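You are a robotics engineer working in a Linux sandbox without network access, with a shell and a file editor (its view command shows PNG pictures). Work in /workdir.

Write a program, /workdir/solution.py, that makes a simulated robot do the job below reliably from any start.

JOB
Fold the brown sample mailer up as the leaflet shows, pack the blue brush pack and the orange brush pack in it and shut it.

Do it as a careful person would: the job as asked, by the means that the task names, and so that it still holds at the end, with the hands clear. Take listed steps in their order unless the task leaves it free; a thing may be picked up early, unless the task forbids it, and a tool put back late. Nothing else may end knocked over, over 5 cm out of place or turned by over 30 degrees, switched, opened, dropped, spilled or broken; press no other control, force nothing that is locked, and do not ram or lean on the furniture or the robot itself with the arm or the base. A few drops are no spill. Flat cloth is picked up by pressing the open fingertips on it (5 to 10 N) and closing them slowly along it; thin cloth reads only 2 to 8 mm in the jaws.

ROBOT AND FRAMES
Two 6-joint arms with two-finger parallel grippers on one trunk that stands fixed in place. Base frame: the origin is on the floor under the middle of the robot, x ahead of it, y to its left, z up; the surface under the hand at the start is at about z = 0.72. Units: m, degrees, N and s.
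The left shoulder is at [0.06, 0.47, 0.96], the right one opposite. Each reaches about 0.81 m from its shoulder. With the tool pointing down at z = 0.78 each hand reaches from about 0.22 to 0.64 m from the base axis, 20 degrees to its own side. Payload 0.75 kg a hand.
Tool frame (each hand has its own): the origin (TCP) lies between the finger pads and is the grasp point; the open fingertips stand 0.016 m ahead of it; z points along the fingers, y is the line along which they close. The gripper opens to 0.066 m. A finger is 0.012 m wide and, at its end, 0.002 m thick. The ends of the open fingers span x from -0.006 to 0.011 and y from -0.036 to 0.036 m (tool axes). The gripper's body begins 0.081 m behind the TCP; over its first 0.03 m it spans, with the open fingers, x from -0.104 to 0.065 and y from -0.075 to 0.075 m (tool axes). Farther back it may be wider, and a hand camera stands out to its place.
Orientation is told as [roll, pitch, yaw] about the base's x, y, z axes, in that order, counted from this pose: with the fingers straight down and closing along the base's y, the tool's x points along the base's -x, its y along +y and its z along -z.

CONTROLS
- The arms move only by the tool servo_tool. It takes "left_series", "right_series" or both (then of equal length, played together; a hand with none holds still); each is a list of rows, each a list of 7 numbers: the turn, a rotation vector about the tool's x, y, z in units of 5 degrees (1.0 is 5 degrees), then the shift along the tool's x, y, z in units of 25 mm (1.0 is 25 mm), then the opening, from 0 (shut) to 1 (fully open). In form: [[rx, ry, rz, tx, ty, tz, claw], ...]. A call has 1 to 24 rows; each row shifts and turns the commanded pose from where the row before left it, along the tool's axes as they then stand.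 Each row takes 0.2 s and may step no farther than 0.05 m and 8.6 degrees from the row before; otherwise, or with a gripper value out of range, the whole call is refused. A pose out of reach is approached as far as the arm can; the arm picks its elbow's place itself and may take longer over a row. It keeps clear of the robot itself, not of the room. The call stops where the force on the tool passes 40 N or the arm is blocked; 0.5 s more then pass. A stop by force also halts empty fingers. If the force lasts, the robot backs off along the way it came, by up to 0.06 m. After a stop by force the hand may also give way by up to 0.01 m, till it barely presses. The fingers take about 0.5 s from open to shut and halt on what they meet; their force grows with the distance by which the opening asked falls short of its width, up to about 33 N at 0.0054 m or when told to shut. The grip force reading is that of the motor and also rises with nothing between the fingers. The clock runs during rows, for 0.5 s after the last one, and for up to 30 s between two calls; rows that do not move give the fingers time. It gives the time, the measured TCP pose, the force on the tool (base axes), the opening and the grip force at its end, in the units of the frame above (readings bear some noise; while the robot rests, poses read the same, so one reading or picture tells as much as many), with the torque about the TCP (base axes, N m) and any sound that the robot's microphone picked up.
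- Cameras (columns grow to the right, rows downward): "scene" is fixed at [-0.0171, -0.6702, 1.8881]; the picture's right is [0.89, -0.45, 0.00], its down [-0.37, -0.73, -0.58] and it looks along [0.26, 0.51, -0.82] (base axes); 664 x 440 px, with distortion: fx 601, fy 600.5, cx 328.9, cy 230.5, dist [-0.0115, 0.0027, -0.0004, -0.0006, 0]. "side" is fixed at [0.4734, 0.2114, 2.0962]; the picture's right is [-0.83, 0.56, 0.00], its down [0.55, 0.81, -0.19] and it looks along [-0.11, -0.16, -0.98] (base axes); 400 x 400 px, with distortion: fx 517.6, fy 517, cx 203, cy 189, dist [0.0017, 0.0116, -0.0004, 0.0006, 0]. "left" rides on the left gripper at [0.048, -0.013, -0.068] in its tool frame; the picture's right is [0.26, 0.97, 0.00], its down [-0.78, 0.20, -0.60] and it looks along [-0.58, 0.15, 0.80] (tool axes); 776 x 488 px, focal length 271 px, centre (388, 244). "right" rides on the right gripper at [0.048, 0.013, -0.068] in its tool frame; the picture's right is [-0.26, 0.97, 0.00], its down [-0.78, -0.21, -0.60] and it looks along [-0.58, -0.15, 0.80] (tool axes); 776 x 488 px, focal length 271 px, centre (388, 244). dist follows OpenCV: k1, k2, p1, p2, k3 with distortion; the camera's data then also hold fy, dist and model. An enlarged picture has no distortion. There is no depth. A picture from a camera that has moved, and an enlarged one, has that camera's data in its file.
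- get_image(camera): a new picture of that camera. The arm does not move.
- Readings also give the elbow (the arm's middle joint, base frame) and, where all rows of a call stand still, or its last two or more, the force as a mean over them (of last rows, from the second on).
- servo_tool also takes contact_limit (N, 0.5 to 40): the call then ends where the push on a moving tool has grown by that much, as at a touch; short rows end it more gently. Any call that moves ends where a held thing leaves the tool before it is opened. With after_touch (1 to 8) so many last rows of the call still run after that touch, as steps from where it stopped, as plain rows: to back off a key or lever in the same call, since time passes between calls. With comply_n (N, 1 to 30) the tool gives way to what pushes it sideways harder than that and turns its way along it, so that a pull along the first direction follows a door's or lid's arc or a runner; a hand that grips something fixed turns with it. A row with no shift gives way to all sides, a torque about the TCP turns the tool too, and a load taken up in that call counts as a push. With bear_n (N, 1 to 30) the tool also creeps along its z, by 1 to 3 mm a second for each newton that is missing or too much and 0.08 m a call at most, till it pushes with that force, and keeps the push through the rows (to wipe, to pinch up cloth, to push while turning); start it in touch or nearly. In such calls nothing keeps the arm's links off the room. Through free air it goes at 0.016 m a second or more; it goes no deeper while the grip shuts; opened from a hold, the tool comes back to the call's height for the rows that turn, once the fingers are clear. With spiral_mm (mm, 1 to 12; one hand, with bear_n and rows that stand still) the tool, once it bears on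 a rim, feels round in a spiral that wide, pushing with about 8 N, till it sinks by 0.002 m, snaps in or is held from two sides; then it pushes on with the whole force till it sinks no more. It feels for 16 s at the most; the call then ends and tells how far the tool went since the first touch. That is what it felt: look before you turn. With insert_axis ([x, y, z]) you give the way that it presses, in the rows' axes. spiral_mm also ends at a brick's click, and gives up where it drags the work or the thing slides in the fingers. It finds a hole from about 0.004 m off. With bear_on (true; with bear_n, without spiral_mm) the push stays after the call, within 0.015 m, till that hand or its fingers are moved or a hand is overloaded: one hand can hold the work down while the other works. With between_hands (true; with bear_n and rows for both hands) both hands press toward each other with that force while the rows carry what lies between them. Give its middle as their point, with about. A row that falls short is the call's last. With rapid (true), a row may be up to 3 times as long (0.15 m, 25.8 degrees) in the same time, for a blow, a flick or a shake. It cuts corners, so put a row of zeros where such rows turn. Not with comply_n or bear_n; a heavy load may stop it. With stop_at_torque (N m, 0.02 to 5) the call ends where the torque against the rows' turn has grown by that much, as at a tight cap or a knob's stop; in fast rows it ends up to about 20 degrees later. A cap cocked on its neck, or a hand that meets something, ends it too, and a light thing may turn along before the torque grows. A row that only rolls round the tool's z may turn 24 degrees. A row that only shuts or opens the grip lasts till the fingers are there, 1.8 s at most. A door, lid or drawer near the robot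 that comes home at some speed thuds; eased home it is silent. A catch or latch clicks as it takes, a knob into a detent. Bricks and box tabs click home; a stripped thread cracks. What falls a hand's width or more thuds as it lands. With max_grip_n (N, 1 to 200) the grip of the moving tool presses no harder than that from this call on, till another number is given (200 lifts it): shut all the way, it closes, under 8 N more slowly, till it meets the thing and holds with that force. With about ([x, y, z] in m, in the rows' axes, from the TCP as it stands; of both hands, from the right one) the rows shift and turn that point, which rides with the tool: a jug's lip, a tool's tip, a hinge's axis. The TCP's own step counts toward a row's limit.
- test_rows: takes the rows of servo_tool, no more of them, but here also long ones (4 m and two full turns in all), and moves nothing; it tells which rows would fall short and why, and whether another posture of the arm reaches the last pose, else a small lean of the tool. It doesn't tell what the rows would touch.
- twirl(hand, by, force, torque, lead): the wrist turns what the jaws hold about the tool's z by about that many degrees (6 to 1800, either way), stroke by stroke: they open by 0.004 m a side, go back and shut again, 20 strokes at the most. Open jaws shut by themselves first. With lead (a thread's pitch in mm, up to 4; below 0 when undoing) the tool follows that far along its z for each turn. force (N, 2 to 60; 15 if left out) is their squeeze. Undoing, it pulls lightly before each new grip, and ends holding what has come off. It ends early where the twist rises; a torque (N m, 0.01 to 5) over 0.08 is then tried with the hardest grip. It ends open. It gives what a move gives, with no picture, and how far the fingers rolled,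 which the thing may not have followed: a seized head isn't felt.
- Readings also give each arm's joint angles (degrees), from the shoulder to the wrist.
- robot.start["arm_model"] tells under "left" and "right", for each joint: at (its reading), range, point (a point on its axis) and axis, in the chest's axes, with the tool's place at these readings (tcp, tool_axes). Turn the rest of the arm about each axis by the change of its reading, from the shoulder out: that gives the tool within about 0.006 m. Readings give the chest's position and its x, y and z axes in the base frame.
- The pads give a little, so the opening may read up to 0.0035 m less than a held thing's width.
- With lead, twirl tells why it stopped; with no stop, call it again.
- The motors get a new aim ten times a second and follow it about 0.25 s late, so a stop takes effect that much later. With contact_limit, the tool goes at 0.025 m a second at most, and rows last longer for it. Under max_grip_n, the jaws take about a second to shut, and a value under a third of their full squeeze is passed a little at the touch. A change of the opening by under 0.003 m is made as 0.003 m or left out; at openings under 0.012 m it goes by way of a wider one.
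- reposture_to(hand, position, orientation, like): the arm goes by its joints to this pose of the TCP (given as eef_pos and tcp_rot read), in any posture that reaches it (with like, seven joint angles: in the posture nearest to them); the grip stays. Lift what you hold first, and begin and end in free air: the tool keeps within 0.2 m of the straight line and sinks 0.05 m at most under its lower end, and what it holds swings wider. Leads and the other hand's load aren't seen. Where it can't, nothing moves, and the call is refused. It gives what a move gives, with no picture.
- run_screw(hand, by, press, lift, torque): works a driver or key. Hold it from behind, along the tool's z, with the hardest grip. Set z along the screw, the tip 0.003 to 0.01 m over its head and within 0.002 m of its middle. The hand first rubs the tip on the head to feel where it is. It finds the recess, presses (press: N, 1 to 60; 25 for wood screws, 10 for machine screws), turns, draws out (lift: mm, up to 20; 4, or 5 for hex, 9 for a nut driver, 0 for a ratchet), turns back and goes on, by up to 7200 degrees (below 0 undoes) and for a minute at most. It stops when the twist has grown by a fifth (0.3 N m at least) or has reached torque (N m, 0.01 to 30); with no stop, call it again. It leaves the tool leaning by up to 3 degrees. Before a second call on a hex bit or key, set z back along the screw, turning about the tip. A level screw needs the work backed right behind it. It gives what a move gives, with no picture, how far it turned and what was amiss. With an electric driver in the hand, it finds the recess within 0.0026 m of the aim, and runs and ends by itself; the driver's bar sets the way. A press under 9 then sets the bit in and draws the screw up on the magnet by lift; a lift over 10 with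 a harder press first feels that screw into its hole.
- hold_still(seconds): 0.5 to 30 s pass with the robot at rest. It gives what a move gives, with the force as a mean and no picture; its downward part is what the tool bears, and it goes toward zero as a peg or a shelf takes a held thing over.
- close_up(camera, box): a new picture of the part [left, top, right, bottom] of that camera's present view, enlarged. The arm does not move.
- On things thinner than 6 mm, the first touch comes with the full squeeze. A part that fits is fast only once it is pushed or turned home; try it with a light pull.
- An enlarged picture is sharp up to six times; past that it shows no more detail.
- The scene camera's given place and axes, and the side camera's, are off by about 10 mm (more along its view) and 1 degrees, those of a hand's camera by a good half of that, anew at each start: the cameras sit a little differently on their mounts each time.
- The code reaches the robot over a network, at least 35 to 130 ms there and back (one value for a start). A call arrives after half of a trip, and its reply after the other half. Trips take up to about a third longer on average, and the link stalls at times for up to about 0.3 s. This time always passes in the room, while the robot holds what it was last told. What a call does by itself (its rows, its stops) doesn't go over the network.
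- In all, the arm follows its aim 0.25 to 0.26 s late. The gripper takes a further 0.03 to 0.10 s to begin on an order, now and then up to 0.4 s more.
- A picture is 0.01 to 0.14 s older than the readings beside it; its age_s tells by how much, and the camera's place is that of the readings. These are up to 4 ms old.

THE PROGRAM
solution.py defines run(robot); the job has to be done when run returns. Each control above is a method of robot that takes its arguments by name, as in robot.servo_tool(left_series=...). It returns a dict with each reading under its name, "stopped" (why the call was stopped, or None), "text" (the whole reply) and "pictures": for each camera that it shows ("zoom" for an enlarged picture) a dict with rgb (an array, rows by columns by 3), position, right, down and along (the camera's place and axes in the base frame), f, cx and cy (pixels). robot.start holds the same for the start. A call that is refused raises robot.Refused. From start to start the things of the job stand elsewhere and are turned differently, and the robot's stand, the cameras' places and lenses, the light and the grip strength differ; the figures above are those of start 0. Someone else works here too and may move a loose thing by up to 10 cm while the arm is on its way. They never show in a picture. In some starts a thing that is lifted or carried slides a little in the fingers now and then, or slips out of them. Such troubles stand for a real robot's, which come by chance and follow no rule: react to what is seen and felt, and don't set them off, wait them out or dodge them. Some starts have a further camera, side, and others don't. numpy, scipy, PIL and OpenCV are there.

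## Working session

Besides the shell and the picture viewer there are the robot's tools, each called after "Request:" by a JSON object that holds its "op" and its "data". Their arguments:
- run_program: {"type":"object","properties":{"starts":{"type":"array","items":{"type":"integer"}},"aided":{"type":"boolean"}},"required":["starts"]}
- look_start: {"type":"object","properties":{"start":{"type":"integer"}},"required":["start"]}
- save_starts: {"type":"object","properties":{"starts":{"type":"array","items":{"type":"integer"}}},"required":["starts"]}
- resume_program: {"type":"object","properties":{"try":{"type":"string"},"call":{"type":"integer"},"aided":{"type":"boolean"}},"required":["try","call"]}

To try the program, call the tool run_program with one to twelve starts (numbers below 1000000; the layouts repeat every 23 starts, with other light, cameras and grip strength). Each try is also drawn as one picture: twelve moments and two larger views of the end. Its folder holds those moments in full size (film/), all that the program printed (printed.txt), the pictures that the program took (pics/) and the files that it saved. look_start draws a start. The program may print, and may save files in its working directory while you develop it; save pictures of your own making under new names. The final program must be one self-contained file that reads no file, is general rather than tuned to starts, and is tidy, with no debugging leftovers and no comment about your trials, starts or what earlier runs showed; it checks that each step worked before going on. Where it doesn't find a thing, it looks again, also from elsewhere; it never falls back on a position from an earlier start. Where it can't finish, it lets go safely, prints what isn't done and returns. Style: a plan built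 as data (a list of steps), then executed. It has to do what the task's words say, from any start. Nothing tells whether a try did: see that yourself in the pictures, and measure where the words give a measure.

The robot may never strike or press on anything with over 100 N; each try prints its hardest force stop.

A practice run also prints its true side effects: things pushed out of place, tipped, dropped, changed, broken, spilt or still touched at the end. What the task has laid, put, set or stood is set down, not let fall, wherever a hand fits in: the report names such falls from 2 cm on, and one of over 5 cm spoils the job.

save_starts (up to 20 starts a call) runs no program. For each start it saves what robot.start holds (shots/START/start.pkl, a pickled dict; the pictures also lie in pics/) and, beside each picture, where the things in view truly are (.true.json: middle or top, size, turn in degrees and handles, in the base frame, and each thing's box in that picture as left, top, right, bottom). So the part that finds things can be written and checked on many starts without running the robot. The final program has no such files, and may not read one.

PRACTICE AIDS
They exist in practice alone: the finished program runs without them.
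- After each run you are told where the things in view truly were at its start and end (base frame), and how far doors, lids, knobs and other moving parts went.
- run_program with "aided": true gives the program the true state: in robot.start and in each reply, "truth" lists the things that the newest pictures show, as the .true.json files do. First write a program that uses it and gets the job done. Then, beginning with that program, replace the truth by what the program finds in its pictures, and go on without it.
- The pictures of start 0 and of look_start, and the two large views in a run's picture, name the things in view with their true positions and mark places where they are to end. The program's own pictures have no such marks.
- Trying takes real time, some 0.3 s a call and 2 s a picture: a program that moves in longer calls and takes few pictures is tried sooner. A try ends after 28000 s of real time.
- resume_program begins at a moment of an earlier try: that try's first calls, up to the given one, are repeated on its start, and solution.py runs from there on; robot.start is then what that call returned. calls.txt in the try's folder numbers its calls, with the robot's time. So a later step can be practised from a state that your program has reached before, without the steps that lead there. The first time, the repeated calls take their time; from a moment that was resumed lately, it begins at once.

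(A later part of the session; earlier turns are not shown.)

```bash
cd /workdir/dev && cat plan.py see.py look.py
```

```text
UPWARD=np.array([0,0,1.])
from scipy.ndimage import distance_transform_edt
from scipy.spatial import cKDTree
import os
OUTSIDE=np.array([distance_transform_edt(m==0) for m in MASKS],np.float32)
def edges(*spans,step=14):
    G=np.stack(np.meshgrid(*[np.linspace(a,b,max(2,int((b-a)/step)+1)) for a,b in spans],indexing='ij'),-1); k=np.zeros(G.shape[:3],int)
    k[[0,-1]]+=1; k[:,[0,-1]]+=1; k[:,:,[0,-1]]+=1; return G[k>=2]
def hand_points(h,width=0):
    y=-13*SIDE[h]; P=[edges((-30,30),(-76,76),(-100,-70)),edges((-104,-30),(-24,24),(-135,-81)),edges((30,66),(y-14,y+14),(-95,-72)),edges((-30,30),(-40,40),(-280,-130),step=30)]
    for t in np.arange(78,21,-8):
        x0,x1,y=[np.interp(t,[0,20,56,66],v) for v in ((-1,-9,-24,-28),(9,16,30,34),(2,10.6,26,26))]; P.insert(0,[(x,s*(y+width/2),16-t) for x in (x0,4,x1) for s in (1,-1)])
    return np.vstack(P)
def clearance(P,angles,pushed=(),nearest=24,spare=5):
    """how far sets of points (mm, mailer frame) keep from the raised panels, and how deep they reach through the pushed one"""
    Rs,ts=panel_frames(angles); d=P[...,2].copy(); through=np.zeros(len(P))
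    for n,R,t,out in zip(NAMES,Rs,ts*1000,OUTSIDE):
        if R[2,2]>0.99 and t[2]<8 and n not in pushed: continue
        q=(P-t)@R; u=q[...,:2]+[130,240]; c=np.clip(u,0,[419,479]); beside=out[c[...,0].astype(int),c[...,1].astype(int)]+np.abs(u-c).sum(-1)
        if n in pushed: through=np.maximum(through,np.where((beside<2)&(q[...,2]<12),q[...,2]+2,0).max(1))
        else:
            d=np.minimum(d,np.hypot(beside,q[...,2])+np.where(np.arange(P.shape[1])<nearest,spare,0))
            depth=np.where(beside<1,q[...,2],0)[:,nearest:]; through=np.maximum(through,np.minimum(depth.max(1),-depth.min(1)))
    return d.min(-1),np.maximum(through,0)
def edge_gap(p,R,angles):
    """how far the cut edges keep from the body of hands at these poses (mm, mailer frame)"""
    Rs,ts=panel_frames(angles); E=(np.einsum('nij,nj->ni',Rs[S_PANEL],S_POINT)+ts[S_PANEL])[S_HINGE<0][::2]*1000; q=(E[E[:,2]>12]-p[:,None])@R
    return np.min([np.linalg.norm(np.maximum(abs(q-middle)-half,0),axis=-1).min(1,initial=99) for middle,half in (((0,0,-85),(30,76,15)),((48,0,-84),(18,27,12)),((-67,0,-108),(37,24,27)),((0,0,-190),(30,40,90)))],axis=0)
def ikv(h,p,R,flip):
    sg=SIDE[h]; w=p-HAND*R[:,:,2]-[.06,.47*sg,.96]
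    az=np.arctan2(w[:,1],w[:,0]); r=np.hypot(w[:,0],w[:,1]); c=(r*r+w[:,2]**2-UP*UP-FORE*FORE)/(2*UP*FORE); e=np.arccos(np.clip(c,-1,1)); a=np.arctan2(r,w[:,2])-np.arctan2(FORE*np.sin(e),UP+FORE*np.cos(e))
    Q=Rot.from_euler('ZY',np.stack([az,a+e],1)).as_matrix().transpose(0,2,1)@R
    q6=np.arccos(np.clip(Q[:,2,2],-1,1)); q5=np.arctan2(Q[:,1,2],Q[:,0,2]); q7=np.arctan2(Q[:,2,1],-Q[:,2,0])
    if flip: q5,q6,q7=q5-np.sign(q5)*np.pi,-q6,q7-np.sign(q7)*np.pi
    return np.degrees(np.stack([-sg*az,a,e,-sg*q5,q6,-q7*sg],1))+[0,-BEND,BEND,0,0,0]
def room(b,h,p,R):
    """joint angles for poses, in both postures of the wrist, and how many degrees they have to spare"""
    q=np.vstack([ikv(h,p,R,flip) for flip in (False,True)])-b.arm[h].cal[:6]; p,R=fkv(h,q)[:2]; B=p[:,None]+BODY@R.transpose(0,2,1)
    return q,np.minimum.reduce([(q-LOW).min(1),(HIGH-q).min(1),600*np.maximum(B[...,0]-0.179,B[...,2]-0.855).min(1)])
def room_near(b,h,p,R,near):
    """the same, in whichever posture lies nearer to given joint angles"""
    q,spare=room(b,h,p,R); own=np.arange(len(q)); other=np.roll(own,len(p)); k=np.where(np.abs(q-near).sum(1)<np.abs(q[other]-near).sum(1),own,other)
    return q[k],spare[k]
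def tilted(t,az): return ex(np.radians(t)*np.array([-sin(az),cos(az),0]))
ATTITUDES=np.array([tilted(t,az)@attitude(UPWARD,np.array([cos(r),sin(r),0])) for t in range(0,66,8) for az in np.linspace(0,360,int(30*sin(t))+1,endpoint=False) for r in range(0,360,20)])
def steer(b,h,stations,keep=600,rigid=False,holding=False,turn=50):
    """for each station (poses, opening, angles, pushed panel, dislike) pick the pose that keeps the hand clear and the joints free"""
    p,R=b.arm[OTHER[h]].goal; other=cKDTree(((p-b.c)*1000+hand_points(OTHER[h],b.arm[OTHER[h]].claw)@R.T)@b.M); trail=[]; dbg=[]
    for p,R,width,angles,pushed,dislike in stations:
        q,spare=room(b,h,p,R)
        if len(trail) in (0,len(stations)-1) and not holding: spare=np.minimum(spare,room_near(b,h,p+UPWARD*0.07-R[:,:,2]*0.035,R,q)[1])
        q,spare,i=q[spare>0],spare[spare>0],np.nonzero(spare>0)[0]%len(p)
        if not len(i): raise Short('no way for the %s hand'%h)
        each,k=np.unique(i,return_inverse=True); at,axes=(p[each]-b.c)@b.M*1000,b.M.T@R[each]; P=at[:,None]+hand_points(h,width)@axes.transpose(0,2,1)
        angles={**b.ang,**angles}; gap,through=clearance(P,angles,pushed); apart=other.query(P[:,::3],distance_upper_bound=60)[0].min(1)
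        for sway in angles.get('sway',(0,)): gap=np.minimum(gap,edge_gap(at,axes,{**angles,'back':angles['back']+sway}))
        cost=(np.maximum(14-gap,0)/3)**2+(through/2)**2+(np.maximum(14-P[:,24:,2].min(1),0)/1.2)**2+(np.maximum(30-apart,0)/4)**2
        cost=cost[k]+(np.maximum(12-spare,0)/4)**2+(dislike+np.zeros(len(p)))[i]
        if trail:
            links=total[:,None]+(((last[:,None]-q[None]).astype(np.float32)/20)**2).sum(-1)+1e3*(faced.reshape(-1,9)@R[i].reshape(-1,9).T<1+2*cos(turn)-1e-3)+1e4*rigid*(trail[-1][0][:,None]!=i)
            came=links.argmin(0); cost=cost+links.min(0)
        else: came=i*0; cost=cost+(((b.arm[h].qg-q)/(3 if holding else 150))**2).sum(-1)
        best=np.argsort(cost)[:keep]; total,last,faced=cost[best],q[best],R[i[best]]; trail.append((i[best],came[best],last,gap[k][best])); dbg.append(np.c_[through[k],P[:,24:,2].min(1)[k],apart[k].clip(0,99),spare][best])
    j=0; way=[]; gaps=[]; more=[]
    for (i,came,q,gap),st in zip(trail[::-1],stations[::-1]): way.insert(0,(st[0][i[j]],st[1][i[j]],st[2],q[j])); gaps.insert(0,int(gap[j])); more.insert(0,np.r_[q[j],gap[j],dbg.pop()[j]]); j=came[j]
    b.cost=total[0]
    if not getattr(b,'quiet',0): print('   steer %.0f'%total[0],gaps,*['(%.0f,%.0f,%.0f)'%(np.degrees(np.arccos(-R[2,2])),np.degrees(np.arctan2(-R[1,2],-R[0,2])),np.degrees(np.arctan2(-R[1,0],-R[0,0]))) for R in [b.M.T@w[1] for w in way[::3]]])
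    if os.environ.get('Q'): print('q gap through low apart spare',np.array(more).round().astype(int),sep='\n')
    return way
def poke(b,P,angles,pushed,dislike=0):
    """a station for the shut fingertips at P, in any attitude"""
    R=b.M@ATTITUDES; return b.c+(b.M@P-R@[4,0,16])/1000,R,0,angles,pushed,dislike
def point(panel,angles,P):
    Rs,ts=panel_frames(angles); i=NAMES.index(panel); return Rs[i]@P+ts[i]*1000
def leaned(b,P,body,across,width,angles,pushed=(),most=40,dislike=0,scale=25,pivot=0,step=8):
    """a station for the finger on the side 'across' at P; the hand may lean about the line along which it closes"""
    across=unit(across); leans=np.arange(-most,most+1,step); side=np.cross(body,across); turns=[ex(across*np.radians(t)) for t in leans]
    ws=[b.tip(P-pivot*side*(side@turn@body),turn@body,turn@side*m,width,across) for turn in turns for m in (1,-1)]
    return np.array([w[0] for w in ws]),np.array([w[1] for w in ws]),width,angles,pushed,np.repeat((leans/scale)**2,2)+dislike
def carried(b,station,route):
    """the stations that one becomes as the mailer follows a route"""
    p,R=station[:2]
    return [(c+(p-b.c)@b.M@M.T,M@b.M.T@R,0,dict.fromkeys(HINGES,0),(),0) for M,c in map(turned,route)]
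from scipy.optimize import least_squares
from scipy.spatial import ConvexHull
from scipy.linalg import block_diag
def block(xs,ys,zs): return np.array([(x,y,z) for x in xs for y in ys for z in zs],float)
def finger_parts(width):
    """convex parts of both fingers (mm, tool frame)"""
    tip=np.vstack([block((-1,10),(0,2),(16,)),block((-9,14),(0,10.6),(-4,)),block((-24,21),(2,27),(-40,))])
    root=np.vstack([block((-24,24),(2,26),(-34,)),block((-26,26),(2,33),(-46,-72))])
    return [(P+[0,width/2,0])*[1,s,1] for P in (tip,root) for s in (1,-1)]
def arm_parts(a,q=None):
    """convex parts of an arm (m, base frame)"""
    p,R,J=fk(a.h,(a.q if q is None else q)+a.cal[:6],True); y=-13*SIDE[a.h]
    hand=finger_parts(a.width if q is None else 66)+[block((-32,32),(-80,80),(-104,-68)),block((-108,0),(-30,30),(-150,-78)),block((20,72),(y-22,y+22),(-110,-64)),block((-45,45),(-48,48),(-240,-100))]
    cube=block(*[(-0.05,0.05)]*3)
    return [p+P@R.T/1000 for P in hand]+[np.vstack([J[i][0]+cube,J[k][0]+cube]) for i,k in ((1,2),(2,4))]
class View:
    """a picture, the place it was taken from, and its distance map to the outline of the brown board"""
    def __init__(s,pic,R,p):
        s.f,s.centre,s.R,s.p=pic['f'],np.array([pic['cx'],pic['cy']]),R,p; s.rgb=pic['rgb']; s.size=np.array(s.rgb.shape[1::-1])
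        s.log=np.log(cv2.GaussianBlur(s.rgb.astype(np.float32),(0,0),0.8)+5); s.blind=np.zeros(s.rgb.shape[:2],np.uint8)
    def pixels(s,P,pose=None):
        R,p=pose or (s.R,s.p); d=(P-p)@R
        return s.centre+s.f*d[...,:2]/np.maximum(d[...,2:],1e-3)
    def fill(s,mask,P,grow=0):
        """paint a convex body"""
        if ((P-s.p)@s.R[:,2]<0.006).any():
            P=(P[:,None,None]+(P[None]-P[:,None])[:,:,None]*np.linspace(0,0.5,12)[:,None]).reshape(-1,3); P=P[(P-s.p)@s.R[:,2]>0.006]
        if len(P)>2:
            hull=cv2.convexHull(np.round(s.pixels(P)*16).astype(np.int32)); cv2.fillConvexPoly(mask,hull,1,shift=4)
            if grow: cv2.polylines(mask,[hull],True,1,2*grow,shift=4)
    def at(s,image,uv,outside=0):
        return map_coordinates(image,[uv[...,1],uv[...,0]],order=1,cval=outside,output=np.float32)
    def free(s,P):
        uv=s.pixels(P); return (s.at(s.blind,uv,1)==0)&((P-s.p)@s.R[:,2]>0.02)&(uv>4).all(-1)&(uv<s.size-5).all(-1)
    def cast(s):
        """the colour cast, taken from the board on the table"""
        P=block(np.arange(0.2,0.62,0.004),np.arange(-0.15,0.5,0.004),[TABLE]); uv=s.pixels(P[s.free(P)]).astype(int); c=s.log[uv[:,1],uv[:,0]]
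        c=c[:,:1]-c[:,1:]; c=c[(c[:,1]>0.33)&(c[:,1]<0.8)]
        if len(c)<200: return None
        counts,bins=np.histogram(c[:,1],np.arange(0.33,0.8,0.02))
        return np.median(c[abs(c[:,1]-bins[counts.argmax()])<0.06],axis=0)-[0.19,0.45]
    def sort_colours(s,cast):
        green,s.warm=np.moveaxis(s.log[...,:1]-s.log[...,1:]-cast.astype(np.float32),-1,0)
        fits=np.minimum.reduce([s.warm-0.22,1.05-s.warm,0.16-abs(green-0.42*s.warm),s.log[...,0]-3.0])
        s.brown=cv2.morphologyEx((fits>0).astype(np.uint8),cv2.MORPH_OPEN,np.ones((3,3)))
        s.distance=distance_map(np.where(cv2.dilate(s.brown,np.ones((3,3)))>0,fits,-0.2))
def distance_map(level):
    """signed distance (px) from the border of the region where level is positive"""
    inside=cv2.morphologyEx((cv2.resize(level,None,fx=2,fy=2)>0).astype(np.uint8),cv2.MORPH_CLOSE,np.ones((5,5)))
    d=cv2.distanceTransform(1-inside,cv2.DIST_L2,5)-cv2.distanceTransform(inside,cv2.DIST_L2,5)
    return cv2.resize((d-0.5*np.sign(d))/2,None,fx=0.5,fy=0.5,interpolation=cv2.INTER_AREA).clip(-300,300)
def locate(view,mask,shapes,height,centre,reach,yaws,cell=0.004):
    """where flat shapes (mm) match a mask best: x, y, yaw, the share that matches and the share in view"""
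    half=int(max(np.abs(P).max() for P in shapes)*1.3/1000/cell)+5; n=half+int(reach/cell); u=np.arange(-n,n+1)*cell
    G=block(centre[0]+u,centre[1]+u,[height]).reshape(len(u),len(u),3); seen=view.free(G).astype(np.float32); vote=(view.at(mask,view.pixels(G))*2-1)*seen; best=(-np.inf,)
    for yaw in yaws:
        shape=np.zeros((2*half+1,)*2,np.uint8)
        for P in shapes: cv2.fillPoly(shape,[np.round((placed(P/1000,(0,0,yaw))[:,::-1]/cell+half)*16).astype(np.int32)],1,shift=4)
        template=(2.*shape-cv2.dilate(shape,np.ones((7,7)))).astype(np.float32); score=cv2.matchTemplate(vote,template,cv2.TM_CCORR)
        i,k=np.unravel_index(score.argmax(),score.shape)
        if score[i,k]>best[0]: best=score[i,k],np.array([*G[i+half,k+half,:2],yaw]),(seen[i:i+2*half+1,k:k+2*half+1]*abs(template)).sum(),abs(template).sum()
    return best[1],best[0]/max(best[2],1),best[2]/best[3]
def placed(P,pose): return P@ex([0,0,pose[2]])[:2,:2].T+pose[:2]
def turned(pose): return ex([0,0,pose[2]]),np.array([*pose[:2],TABLE])
OUTLINES=[np.array(PANELS[n][3],float) for n in NAMES]
def board_points(pose,angles,panels,P):
    """flat points of panels, in the base frame"""
    Rs,ts=panel_frames(angles); M,c=turned(pose)
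    return (np.einsum('nij,nj->ni',Rs[panels],P)+ts[panels])@M.T+c
SOLIDS=[np.array([(*p,z) for p in o[ConvexHull(o).vertices] for z in (-1.35,1.35)])/1000 for o in OUTLINES]
def silhouette(view,pose,angles):
    mask=np.zeros_like(view.blind); Rs,ts=panel_frames(angles); M,c=turned(pose)
    for P,R,t in zip(SOLIDS,Rs,ts): view.fill(mask,(P@R.T+t)@M.T+c)
    return mask
def rim(view,pose,angles):
    """the edge points (panel, flat point) that this view shows against something else than the mailer"""
    where=lambda P:board_points(pose,angles,S_PANEL,P); lift=np.array([0,0,THICK/2]); W=where(S_POINT); uv=view.pixels(W)
    along=view.pixels(where(S_POINT+S_DIR*0.001))-uv; normal=along[:,::-1]*[1,-1]/(np.linalg.norm(along,axis=1)[:,None]+1e-9)
    side=lambda P:np.sign(((view.pixels(where(P))-uv)*normal).sum(1))[:,None]
    normal=normal*side(S_POINT+S_OUT*0.001); P=S_POINT+lift*side(S_POINT+lift); uv=view.pixels(where(P)); mask=silhouette(view,pose,angles)
    keep=view.free(W)&(view.at(mask,uv+2.5*normal)<0.3)&(view.at(mask,uv+6*normal)<0.3)
    return S_PANEL[keep],P[keep]
def fit_camera(view,pose):
    """move a view's camera till the flat blank's outline fits; gives the fit's weight matrix, or None"""
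    found,match,share=locate(view,view.brown,OUTLINES,TABLE,pose[:2],0.08,pose[2]+np.radians(np.arange(-12,13,2)))
    if match<0.6 or share<0.15: return None
    (M,c),(M1,c1)=turned(pose),turned(found); view.R,view.p=M@M1.T@view.R,c+M@M1.T@(view.p-c1)
    for scale in (6,2,0.7):
        P=board_points(pose,{},*rim(view,pose,{})); pivot=P.mean(0) if len(P) else c
        moved=lambda x:(ex(x[:3])@view.R,pivot+ex(x[:3])@(view.p-pivot)+x[3:])
        fit=least_squares(lambda x:np.r_[view.at(view.distance,view.pixels(P,moved(x-1)),50),(x[:3]-1)/0.05,(x[3:]-1)/0.02],np.ones(6),loss='cauchy',f_scale=scale,x_scale=[.01]*3+[.002]*3,diff_step=1e-4,max_nfev=25)
        view.R,view.p=moved(fit.x-1)
    good=abs(fit.fun[:-6])<1.5; view.dbg='%d/%d %.2f'%(good.sum(),len(good),np.median(abs(fit.fun[:-6])))
    if good.sum()<60 or good.mean()<0.65: return None
    T=np.eye(6); T[3:,:3]=np.cross(np.eye(3),view.p-pivot).T
    spread=T@np.linalg.inv(fit.jac.T@fit.jac)@T.T+np.diag([0.001]*3+[0.0003]*3)**2
    return np.linalg.cholesky(np.linalg.inv(spread)).T

def snap(b,h):
    """a picture from a hand's camera"""
    a=b.arm[h]; reply=b.r.get_image(camera=h); b.upd(reply); view=View(reply['pictures'][h],*a.camera()); view.q=a.q.copy()
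    for P in arm_parts(a)[:4]: view.fill(view.blind,P,4 if a.shots else 14)
    for P in arm_parts(b.arm[OTHER[h]]): view.fill(view.blind,P,4)
    if a.cast is None: a.cast=view.cast()
    view.sort_colours(np.array([0.05,0.1]) if a.cast is None else a.cast); b.keep(view,h)
    return view
FINGER_EDGES=np.array([np.add(p,np.subtract(q,p)*u)+[0,33,0] for p,q in (((9.6,0.8,14),(13.5,11,-8)),((8,0,16),(0,0,16)),((-1.8,0,14),(-10.6,0,-8))) for u in np.linspace(0,1,5)])/1000
def solve_arms(b,fingers=()):
    """the joint and camera offsets of both arms, and the blank's places, that explain all shots"""
    def misfit(x):
        cals,places=dict(zip(HANDS,x[:24].reshape(2,12))),x[24:].reshape(-1,3); out=[((places-b.places)/[0.03,0.03,0.05]).ravel()]
        for h,cal in cals.items():
            R0,p0=ex(cal[6:9])@MOUNT[h][1],MOUNT[h][0]+cal[9:]; out.append(cal/np.repeat([1,3,0.008,0.007],3))
            for i,q,Rc,pc,weight in b.arm[h].shots:
                p,R=fk(h,q+cal[:6]); M,c=turned(places[i]); out.append(weight@np.r_[rv(M.T@R@R0@Rc.T),(p+R@p0-c)@M-pc])
            if h in fingers: view,distance=fingers[h]; out.append(view.at(distance,view.pixels(np.vstack([FINGER_EDGES,FINGER_EDGES*[1,-1,1]]),(R0,p0)))/2)
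        return np.concatenate(out)
    scale=np.r_[np.tile(np.repeat([1,1,0.01,0.003],3),2),np.tile([0.003,0.003,0.01],len(b.places))]; x0=np.r_[b.arm['left'].cal,b.arm['right'].cal,np.ravel(b.places)]
    x=x0+scale*(least_squares(lambda u:misfit(x0+scale*(u-1)),np.ones(len(x0)),loss='soft_l1',f_scale=1.5,diff_step=1e-3,max_nfev=20).x-1)
    for h,cal in zip(HANDS,x[:24].reshape(2,12)): a=b.arm[h]; a.cal=cal; a.goal=fk(h,a.qg+cal[:6])
    b.places=list(x[24:].reshape(-1,3)); set_pose(b,b.places[-1])
def add_shot(b,h,view):
    weight=fit_camera(view,pose_of(b)); a=b.arm[h]; print('   shot',h,getattr(view,'dbg',None),weight is not None)
    if weight is not None:
        T=np.kron(np.eye(2),b.M); a.shots.append((len(b.places)-1,view.q,b.M.T@view.R,(view.p-b.c)@b.M,weight@T)); solve_arms(b)
    return weight is not None
def finger_map(views):
    """distance map to the outline of the open fingers: what stays dark in all pictures"""
    light=np.max([v.log[...,1]-np.percentile(v.log[:150,:,1],60) for v in views],axis=0)
    return views[0],distance_map((-0.3-light).astype(np.float32))
def fkv(h,Q):
    """tool positions and axes, elbows and wrists for rows of joint angles"""
    sg=SIDE[h]; a=np.radians(Q); turn=lambda seq,*v:Rot.from_euler(seq,np.stack(v,1)).as_matrix()
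    elbow=[.06,.47*sg,.96]+turn('ZY',-sg*a[:,0],a[:,1])@[.06,0,.3]; F=turn('ZY',-sg*a[:,0],a[:,1]+a[:,2]); wrist=elbow+F[:,:,2]*FORE
    R=F@turn('ZYZ',-sg*a[:,3],a[:,4],-sg*a[:,5]); return wrist+R[:,:,2]*HAND,R,elbow,wrist
def arm_points(b,h,Q,width):
    p,R,elbow,wrist=fkv(h,Q+b.arm[h].cal[:6]); hand=np.vstack([block((4,),(-width/2,width/2),(16,)),hand_points(h,width)]); hand=hand[hand[:,2]>-230]
    links=elbow[:,None]+(wrist-elbow)[:,None]*np.linspace(0,1,6)[:,None]
    return np.concatenate([p[:,None]+hand@R.transpose(0,2,1)/1000,(links[:,:,None]+block(*[(-0.035,0.035)]*3)).reshape(len(Q),-1,3)],1)
def gaps(b,h,Q,width):
    """how far (mm) an arm at these joint angles keeps from everything around it"""
    P=arm_points(b,h,Q,width); x,y,z=np.moveaxis(P,-1,0); g=b.arm[OTHER[h]]; other=cKDTree(arm_points(b,g.h,g.qg[None],g.claw)[0])
    leaflet=np.maximum.reduce([b.leaflet[0]+0.25*(z-TABLE)-x,abs(y-b.leaflet[1])-0.28,z-1.08]); tray=np.maximum(np.hypot(x-b.tray[0],y-b.tray[1])-0.13,z-TABLE-0.022)
    room=np.minimum.reduce([np.maximum(x-0.16,z-0.835),leaflet,tray,np.maximum(0.53-y,z-0.83)]).min(1)*1000; apart=other.query(P[:,::3],distance_upper_bound=0.1)[0].min(1)*1000-25
    gap,through=clearance((P-b.c)@b.M*1000,b.ang,nearest=0)
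    return np.minimum.reduce([room,apart,gap-through])
def travel(b,h,q,width=None,want=22):
    """go by the joints, round whatever is in the way"""
    a=b.arm[h]; width=a.claw if width is None else width; q0=a.qg
    def raised(q):
        p,R=fk(h,q+a.cal[:6]); Q,spare=room_near(b,h,p+[(0,0,0.07),(-0.03,0,0.15),(0,0.1*SIDE[h],0.1)],np.array([R]*3),q)
        return [[]]+[[v] for v in Q[:3][spare[:3]>0]]+[[np.r_[q[0],min(q[1],-5),95,q[3:]]]]
    ways=[np.array([q0,*u,*v,q]) for u in raised(q0) for v in raised(q)]+[np.array([q0,np.r_[HOME[h],q0[3:]],np.r_[HOME[h],q[3:]],q])]
    length=lambda w:np.abs(np.diff(w,axis=0)*[2,2,2,1,1,1]).max(1).sum(); best=(-np.inf,None); ends=gaps(b,h,np.array([q0,q]),max(width,a.claw))
    for way in sorted(ways,key=length):
        Q=np.vstack([np.linspace(u,v,int(np.abs((v-u)*[3,3,3,1,1,0.7]).max()/7)+2) for u,v in zip(way,way[1:])]); tips=fkv(h,Q)[0]
        need=np.minimum(want,np.min([e-2+150*np.linalg.norm(tips-t,axis=1) for e,t in zip(ends,tips[[0,-1]])],axis=0)); spare=(gaps(b,h,Q,max(width,a.claw))-need).min()
        if spare>best[0]: best=spare,way
        if spare>=0: break
    if best[0]<-5 or len(best[1])>2: print('   travel',h,len(best[1]),'%.0f'%best[0],ends.round())
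    for v in best[1][1:]: b.swing(h,v)
    if abs(width-a.claw)>1: b.jaws(h,width)
def viewpoints(b,h,targets,distances,count=500):
    """joint angles from which the hand's camera sees a target above its fingers"""
    rng=np.random.default_rng(0); R=ATTITUDES[rng.integers(len(ATTITUDES),size=8*count)]; a=b.arm[h]
    p=np.array(targets)[rng.integers(len(targets),size=len(R))]-R@unit([-0.22,0,1])*rng.choice(distances,len(R))[:,None]-R@MOUNT[h][0]
    q,spare=room_near(b,h,p,R,a.qg); return q[:len(p)][(spare[:len(p)]>8)&(abs(q[:len(p),4])>15)][:count]
def gather(b,h,count):
    """take pictures of the flat blank in postures that differ as much as they can, and calibrate the arm from them"""
    a=b.arm[h]; Q=viewpoints(b,h,[b.c+b.M@(x,y*SIDE[h],0) for x,y in ((0,0.03),(0.04,0.1),(-0.03,0.1))],(0.17,0.21,0.26,0.32)); Q=Q[gaps(b,h,Q,66)>(30 if a.shots else 50)]
    p,R=fkv(h,Q)[:2]; apart=lambda q:np.linalg.norm((Q-q)*[3,3,3,1,1.5,0.8],axis=1); tried=[shot[1] for shot in a.shots]; want=len(tried)+count; views=[]
    for _ in range(count+4):
        worth=np.min([apart(q) for q in tried],axis=0)-0.25*apart(a.qg) if a.shots else 600*p[:,2]-300*R[:,2,2]-0.5*apart(a.qg)+sum(np.minimum(apart(q),60) for q in tried)
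        tried.append(Q[worth.argmax()])
        try: travel(b,h,tried[-1],66,30)
        except Short: continue
        views.append(snap(b,h)); add_shot(b,h,views[-1])
        if len(a.shots)==want: return views
    raise Short('the %s camera does not find the flat mailer'%h)
def scene_view(b):
    reply=b.r.get_image(camera='scene'); b.upd(reply); pic=reply['pictures']['scene']; view=View(pic,np.stack([pic[k] for k in ('right','down','along')],1),np.array(pic['position']))
    for a in b.arm.values():
        for P in arm_parts(a): view.fill(view.blind,P,6)
    cast=view.cast(); view.sort_colours(np.array([0.05,0.1]) if cast is None else cast); b.keep(view,'scene')
    return view
```

```bash
cd /workdir/dev && sed -n 1,170p steps.py
```

```text
from collections import namedtuple
HOME={'left':np.array([5,-15,105.]),'right':np.array([30,-5,95.])}
def radial(h,p): return unit([p[0]-0.06,p[1]-0.47*SIDE[h],0])
def home(b,*hands):
    for h in hands: travel(b,h,np.r_[HOME[h],b.arm[h].qg[3:]])
BODY=np.array([(x,y,-70) for x in (-30,30) for y in (-76,76)]+[(-104,y,-85) for y in (-24,24)]+[(66,y,-72) for y in (-27,27)]+[(x,y,-130) for x in (-35,35) for y in (-40,40)])/1000
def approach(b,rise=90,back=0,**goals):
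    for h,(p,R,width,q) in goals.items(): travel(b,h,b.arm[h].joints(p-R[:,2]*back/1000+UPWARD*rise/1000,R,q),width)
    b.move(step=0.02,free=True,**{h:[(w[0]-w[1][:,2]*back/1000,w[1],w[2])]*(back>0)+[w] for h,w in goals.items()})
def leave(b,*hands,rise=90,back=0):
    for h in hands: b.arm[h].bear=np.zeros(3)
    b.move(step=0.02,**{h:[b.here(h,back=back)]*(back>0)+[b.here(h,(0,0,rise),back)] for h in hands})
def outline(angles,below=0.035):
    Rs,ts=panel_frames(angles); P=np.einsum('nij,nj->ni',Rs[S_PANEL],S_POINT)+ts[S_PANEL]
    return P[(S_HINGE<0)&(P[:,2]<below),:2]
def pose_of(b): return np.array([*b.c[:2],rv(b.M)[2]])
def set_pose(b,pose): b.c=np.array([*pose[:2],TABLE]); b.M=ex([0,0,pose[2]])
def tray_gap(b,P):
    q=(P-b.tray[:2])@ex([0,0,b.tray[2]])[:2,:2]
    return np.linalg.norm(np.maximum(abs(q)-[0.085,0.095],0),axis=1).min()
def find_place(b,P,best,scale,front=0.1,suits=lambda pose:True,apart=0.016):
    """the clear place for an outline that is nearest to the best one, and a way there"""
    start=pose_of(b); floor=np.array(PANELS['floor'][3])/1000; gap=min(apart-0.001,tray_gap(b,placed(P,start))-0.002)
    grid=np.stack(np.meshgrid(np.arange(0.29,0.47,0.005),np.arange(-0.04,0.36,0.01),np.arange(-40,21,2)),-1).reshape(-1,3)
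    for goal in grid[np.argsort((((grid-best)/scale)**2).sum(1))]*[1,1,np.pi/180]:
        Q=placed(P,goal)
        if min(Q[:,0].min(),goal[0]-front*np.cos(goal[2]))>0.178 and Q[:,0].max()<b.span[1]+0.003 and placed(floor,goal)[:,0].min()>b.span[0]-0.015 and tray_gap(b,Q)>apart and tray_gap(b,placed(P*0.5,goal))>0 and suits(goal): break
    else: raise Short('no place for the mailer')
    for y in np.arange(goal[1],0.4,0.01):
        via=np.array([goal[0],y,goal[2]])
        if all(tray_gap(b,placed(P,start+(via-start)*u))>gap for u in np.linspace(0,1,15)): break
    return [p+(q-p)*u for p,q in ((start,via),(via,goal)) for u in np.arange(1,7)/6 if np.abs(q-p).max()>1e-3]
def carry(b,h,way):
    p,R=b.arm[h].goal; p,R=(p-b.c)@b.M,b.M.T@R; turns=[ex([0,0,w[2]]) for w in way]
    b.norec=True
    if way: b.move(step=0.015,ang=3,**{h:[(np.array([*w[:2],TABLE])+M@p,M@R,0) for w,M in zip(way,turns)]}); set_pose(b,way[-1])
    b.norec=False; b.note('carried to %s'%(pose_of(b)*[1,1,57.3]).round(3),h)
def note_room(b):
    x=placed(outline({}),pose_of(b))[:,0]; b.span=x.min(),x.max()+0.008; b.leaflet=x.max()+0.015,b.c[1]
def survey(b):
    b.ang=dict.fromkeys(HINGES,0); b.tray=np.array([0.45,-0.18,0])
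    for h in HANDS: b.swing(h,np.r_[HOME[h],0,90,45]); b.jaws(h,66)
    if OFFLINE: b.look(); t=b.T['black sample tray']; b.tray=np.array([*t['centre'][:2],np.radians(t['yaw'])]); return note_room(b)
    view=scene_view(b); pose,match,share=locate(view,view.brown,OUTLINES,TABLE,(0.39,0.19),0.18,np.radians(np.arange(-60,61,3)),0.006)
    print('scene',pose*[1,1,57.3],match,share); set_pose(b,pose); note_room(b); b.places=[pose]
    for h in HANDS: gather(b,h,7); note_room(b); home(b,h); b.compare()
    b.tray=np.array([*(np.array(b.T['blue brush pack']['centre'])+b.T['orange brush pack']['centre'])[:2]/2,np.radians(b.T['blue brush pack']['yaw']-90)])
def recalibrate(b):
    if OFFLINE: return home(b,*HANDS)
    b.places.append(pose_of(b)); home(b,'left')
    for h in HANDS[::-1]: gather(b,h,5); home(b,h); b.compare()
def hold(b,force,rise=90,**goals):
    approach(b,rise,**goals); b.settle(*goals,tol=0.002)
    b.move(step=0.003,**{h:[b.here(h,(0,0,-4))] for h in goals}); b.press(**{h:(0,0,-force) for h in goals})
def astride(b,hinge,out,r,a,w,z=0,most=8):
    """a station with one fingertip behind a hinge and the hand rolled away from the panel"""
    hinge,out=np.array([*hinge,0.]),np.array([*out,0.])
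    return leaned(b,hinge+out*r+UPWARD*(2.7+2*sin(max(a,0))+z),UPWARD*cos(a)-out*sin(a),-out*cos(a)-UPWARD*sin(a),w,dict.fromkeys(('front','fearL','fearR'),0),most=most,scale=8)
def unbite(b,h):
    a=b.arm[h]; a.goal=a.pose; a.qg=a.q.copy(); a.bear=np.zeros(3); a.claw=max(0,a.width-2)
    b.move(**{h:[b.here(h,(0,0,2)),b.here(h,(0,0,5)),b.here(h,(0,0,9),0,min(66,a.claw+9)),b.here(h,(0,0,14),8,66),b.here(h,(0,0,18),22,66)]}); b.note('let go',h)
def lever(b,h,hinge,out,length,top=48,most=8):
    """stand one fingertip behind a flat panel's hinge, squeeze its free edge with the other and roll the hand"""
    r=-2.5; wide=length+4-r; lean=-np.degrees(2.5/wide); at=lambda *v:astride(b,hinge,out,r,*v,most=most)
    way=steer(b,h,[at(lean,wide,5),at(lean,wide,-0.5)]+[at(a,length-r-1) for a in np.linspace(0,top,5)[1:]],rigid=True)
    approach(b,rise=60,**{h:way[0]}); b.settle(h); b.move(step=0.002,**{h:way[1:2]})
    b.press(tries=1,**{h:(0,0,-20)}); b.note('pressed',h); b.jaws(h,0,18); b.note('bite',h)
    b.move(step=0.004,ang=2,kw={'resume':False},**{h:[(p,R,0,q) for p,R,_,q in way[2:]]}); b.note('rolled',h); b.wait(2); unbite(b,h)
def crimp(b,h,hinge,out,length,route,top=40,most=8):
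    """close the jaws astride a lifted panel till it stands pinched between them"""
    a=b.arm[h]; r=-2; rolls=np.linspace(0,top,5); wide=min(66,length*cos(b.ang['front'])+10)
    way=steer(b,h,[astride(b,hinge,out,r,0,wide,z,most) for z in (35,5)]+[astride(b,hinge,out,r,t,wide,0,most) for t in rolls]+carried(b,astride(b,hinge,out,r,0,0,0,most),route[2::3])+carried(b,astride(b,hinge,out,r,42,0,0,most),route[-1:]),rigid=True)
    approach(b,rise=40,**{h:way[0]}); b.move(free=True,**{h:way[1:2]}); b.settle(h); b.move(step=0.002,**{h:way[2:3]}); b.press(tries=1,**{h:(0,0,-8)}); b.note('pressed',h)
    def opened(w,width): p,R=w[:2]; return p-R[:,1]*np.sign(R[:,1]@b.M@[*out,0])*(wide-width)/2000,R,width
    for w in way[2:7]:
        while True:
            was=a.width; b.move(step=0.004,ang=3,kw={'resume':False,'max_grip_n':25},**{h:[opened(w,max(0,was-9))]}); b.note('crimp',h)
            if a.width<6: b.jaws(h,0,30); b.move(**{h:[opened(way[2],0)]}); return True
            if a.width>was-3: break
    b.wait(2); unbite(b,h); return False
def nudge(b,h,far):
    """push the flat blank away from the robot by its thumb notch"""
    at=lambda X,z:leaned(b,np.array([X,0,z]),np.array([sin(24),0,cos(24)]),np.array([0,1.,0]),0,{},most=8)
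    way=steer(b,h,[at(-115,8),at(-115,1),at(-109+far,1)],rigid=True)
    approach(b,rise=60,**{h:way[0]}); b.settle(h,tol=0.002); b.move(step=0.003,**{h:way[1:2]}); b.press(tries=1,**{h:(0,0,-3)}); b.note('down',h)
    b.move(step=0.004,**{h:[b.here(h,(6+far,0,0))]}); b.note('nudged',h); b.move(**{h:[b.here(h,(-3,0,4))]}); leave(b,h,rise=60); b.c=b.c+b.M[:,0]*far/1000; look(b,h,views=1)
def front_wall(b):
    h='left'; Y=-42 if pose_of(b)[2]>0 else 42; notch=(-51.5,0),(-1,0)
    for attempt in range(3):
        lack=max(0.181-(p[:,None]+BODY@R.transpose(0,2,1))[...,0].min(1).max() for p,R,*_ in (astride(b,*notch,-2.5,-2.5,60),astride(b,(-51.5,Y),(-1,0),-2,0,66)))
        if lack>0: nudge(b,h,min(1000*lack+4,18))
    b.span=b.span[0],max(b.span[1],placed(outline({}),pose_of(b))[:,0].max()); route=lambda:find_place(b,outline({'front':85}),(0.335,0.18,-2),(0.02,0.03,4),0.145)
    for attempt in range(6):
        if b.ang['front']<14: lever(b,h,*notch,53.5,most=16)
        elif crimp(b,h,(-51.5,Y),(-1,0),62.4,route(),most=8): break
        leave(b,h,rise=50); look(b,h,'front',views=1)
    else: raise Short('front wall')
    b.note('pinched',h,az=90,el=10); b.arm[h].bear=np.array([0,0,-1.])
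    carry(b,h,route()); b.arm[h].bear=np.array([0,0,-6.])
    b.c=b.c+b.M[:,0]*(b.finger(h,(1,0,0))[0]+50.2)/1000
    way=steer(b,h,[astride(b,(-51.5,Y),(-1,0),*v) for v in ((-2,0,3),(-2,0,50),(-4,0,56,6),(-19,0,66,6),(-19,0,66),(-19,0,40),(-19,10,26),(-19,26,21),(-19,44,11))],holding=True)
    b.move(**{h:way[:2]}); b.arm[h].bear=np.zeros(3); b.move(step=0.006,**{h:way[2:5]}); b.press(tries=1,**{h:(0,0,-10)})
    b.move(step=0.006,ang=3,kw={'max_grip_n':28},**{h:way[5:]}); b.note('over',h,az=90,el=10); b.wait(4)
    b.move(**{h:way[:4:-1]}); b.arm[h].bear=np.zeros(3); b.note('off',h)
    leave(b,h,rise=110); b.ang['front']=80; look(b,h,'front')
def pin(b):
    """pin the flat blank to the table with the right hand"""
    hold(b,12,right=b.tip((20,-203,9),(0.2,-0.55,0.8),(0,1,0))+(np.array([50,40,90,0,60,0]),))
def lift_ear(b): h='left'; lever(b,h,(80,90),(0,1),48,44); leave(b,h,rise=100); look(b,h,'bearL',views=1)
def raise_back(b):
    h='left'; out=(1,0,0); fork=lambda a,d,z,up,w=66:b.on('bearL',{'bearL':a},(97,90+d,z),(sin(15),cos(15)*cos(up),cos(15)*sin(up)),out,w,(0,0,-1))
    w=fork(15,68,-9,28); approach(b,**{h:w+(ik(h,*w[:2],True),)}); b.settle(h); b.note('before',h)
    b.move(step=0.006,**{h:[fork(18,36,-6,26),fork(32,34,-3,14),fork(46,30,-1.5,0),fork(46,16,-1.5,0),fork(46,16,-1.5,0,14)]})
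    b.jaws(h,0,28); b.note('ear gripped',h); b.arm[h].bear=np.array([0,0,-2.])
    roll=lambda th:b.on('bearL',{'back':th,'bearL':np.interp(th,[0,45,85],[46,33,0])},(97,106,0),(sin(15),cos(15),0),out)
    if b.arm[h].width>1.2: b.move(**{h:[roll(th) for th in np.linspace(0,104,15)[1:]]}); b.note('roll',h); b.wait(2); b.move(**{h:[roll(th) for th in (90,80,70,60)]}); b.ang.update(back=52,bearL=12)
    b.arm[h].bear=np.zeros(3); b.jaws(h,40); b.note('rest',h); leave(b,h,back=40,rise=60); look(b,h,'back','bearL',views=1)
def press_back(b):
    h='left'; out=(1,0,0); under=(0,0,-1); deep=lambda th,y=81,w=0:b.on('back',{'back':th},(105,y,0),(sin(25),cos(25),0),out,w)
    th=b.ang['back']; w=deep(th,150,44); approach(b,rise=40,**{h:w+(ik(h,*w[:2],True),)}); b.move(**{h:[deep(th,81,44)]}); b.jaws(h,0,28); b.note('wall gripped',h); b.arm[h].bear=np.array([0,0,-2.])
    b.move(**{h:[deep(t) for t in np.linspace(th,120,9)[1:]]}); b.note('roll',h,az=90,el=30)
    def push(th,r,u):
        lag=u*(th-112); n=np.array([-sin(lag),0,-cos(lag)]); rad=np.array([cos(lag),0,-sin(lag)])
        return b.on('back',{'back':th},(51.5+r,81,-1.35),rad*sin(25+5*u)+np.array([0,cos(25),0])+n*0.15*u,rad,3+u*47,under)
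    b.move(step=0.003,**{h:[push(122,53,0.5),push(124,52,1)]}); b.note('open',h,az=90,el=5)
    b.move(step=0.004,**{h:[push(130,49,1),push(136,47,1),push(141,46,1)]}); b.note('push',h)
    b.press(**{h:b.M@[-4,0,-11]}); b.note('pressed',h,az=90,el=5); b.wait(4); b.arm[h].bear=np.zeros(3)
    back=lambda th:b.on('back',{'back':th},(98,81,-1.35),(sin(25),cos(25),-0.1),out,50,under)
    b.arm[h].claw=55; b.move(**{h:[w[:2]+(55,) for w in (push(126,46,1),back(112),back(100),back(88),back(75))]}); b.note('off',h)
    leave(b,h,back=80); b.ang.update(back=80,bearL=6); look(b,h,'back','lid','front')
def front_grip(b,h,angle,width):
    """a station for holding the front wall near its end"""
    s=SIDE[h]; leans=[(t,m) for t in range(4,37,8) for m in (s,-s)]; a=max(angle,84); Y=-18 if b.ang['wing'+h[0].upper()]>45 else 56
    ws=[b.tip(point('front',{'front':angle},(-95.5-0.45*max(t-20,0),s*(Y-0.25*max(t-20,0)),0)),(-cos(t)*cos(a),s*sin(t),cos(t)*sin(a)),(0,m,0),width) for t,m in leans]
    return np.array([w[0] for w in ws]),np.array([w[1] for w in ws]),width,{'front':0},(),np.array([((t-20)/10)**2+4*(m!=s) for t,m in leans])
def tipped(b,station):
    """what a station becomes when the mailer is tipped up about its back edge"""
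    p,R=station[:2]; edge=b.c+b.M@[0.0515,0,0]; turn=ex(b.M[:,1]*np.radians(18))
    return edge+(p-edge)@turn.T,turn@R
def reaches(b,h,stations,pose,spare=4):
    """whether one of the stations' poses serves at all of them with the mailer at this place"""
    return np.min([room(b,h,*carried(b,st,[pose])[0][:2])[1] for st in stations],axis=0).max()>spare
def take_front(b,h,route=()):
    """hold the mailer by its front wall, clear of where it and the lid's flaps will go"""
    grip=front_grip(b,h,88,0); end=route[-1] if route else pose_of(b)
    later=[(*grip[:3],{'front':0,'lid':6,'tuck':112 if b.ang['tuck']<50 else 70},(),0)] if len(b.latched)==2 else carried(b,grip,route[2::3])+carried(b,tipped(b,grip),[end])
    way=steer(b,h,[front_grip(b,h,b.ang['front'],30),grip]+later,rigid=True)
    approach(b,rise=60,back=30,**{h:way[0]}); b.jaws(h,0); b.note('front gripped',h)
    if not 1<b.arm[h].width<7: raise Short('the front wall is not in the jaws')
    b.arm[h].bear=np.array([0,0,-2.]); b.move(**{h:way[1:2]}); b.ang['front']=88; b.holder=h
def bear_down(b,h,force=10): b.arm[h].bear=np.array([0,0,-force]); b.move(**{h:[b.here(h)]})
def let_go(b):
    h='right' if b.holder=='pin' else b.holder; b.arm[h].bear=np.zeros(3)
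    if b.holder=='pin': leave(b,h)
    else: b.move(**{h:[b.here(h,width=30)]}); leave(b,h,back=40,rise=80); b.ang['front']=84
    home(b,h); b.holder=None
def hold_by(b,holder):
    """change over to this way of holding the mailer"""
    if b.holder==holder: return
    if b.holder: let_go(b)
    if holder=='pin': pin(b); b.holder=holder
    elif holder:
        home(b,OTHER[holder]); look(b,holder,'front',views=1); take_front(b,holder); bear_down(b,holder); look(b,OTHER[holder],'back',views=1)
def both_reach(b):
    grips={g:[front_grip(b,g,74,30),front_grip(b,g,88,0)] for g in HANDS}
    return lambda pose:all(reaches(b,g,v+[tipped(b,v[1])],pose) for g,v in grips.items())
def bring_near(b):
    h='left'; route=find_place(b,outline(b.ang),(0.345,0.12,0),(0.03,0.03,8),0.14,both_reach(b)); take_front(b,h,route); carry(b,h,route); bear_down(b,h); look(b,OTHER[h],'back','bearR',views=1)
def ear(b,h,name):
    s=SIDE[h]; e=1 if name=='back' else -1; panel=name[0]+'ear'+h[0].upper(); start=b.ang[panel]
```

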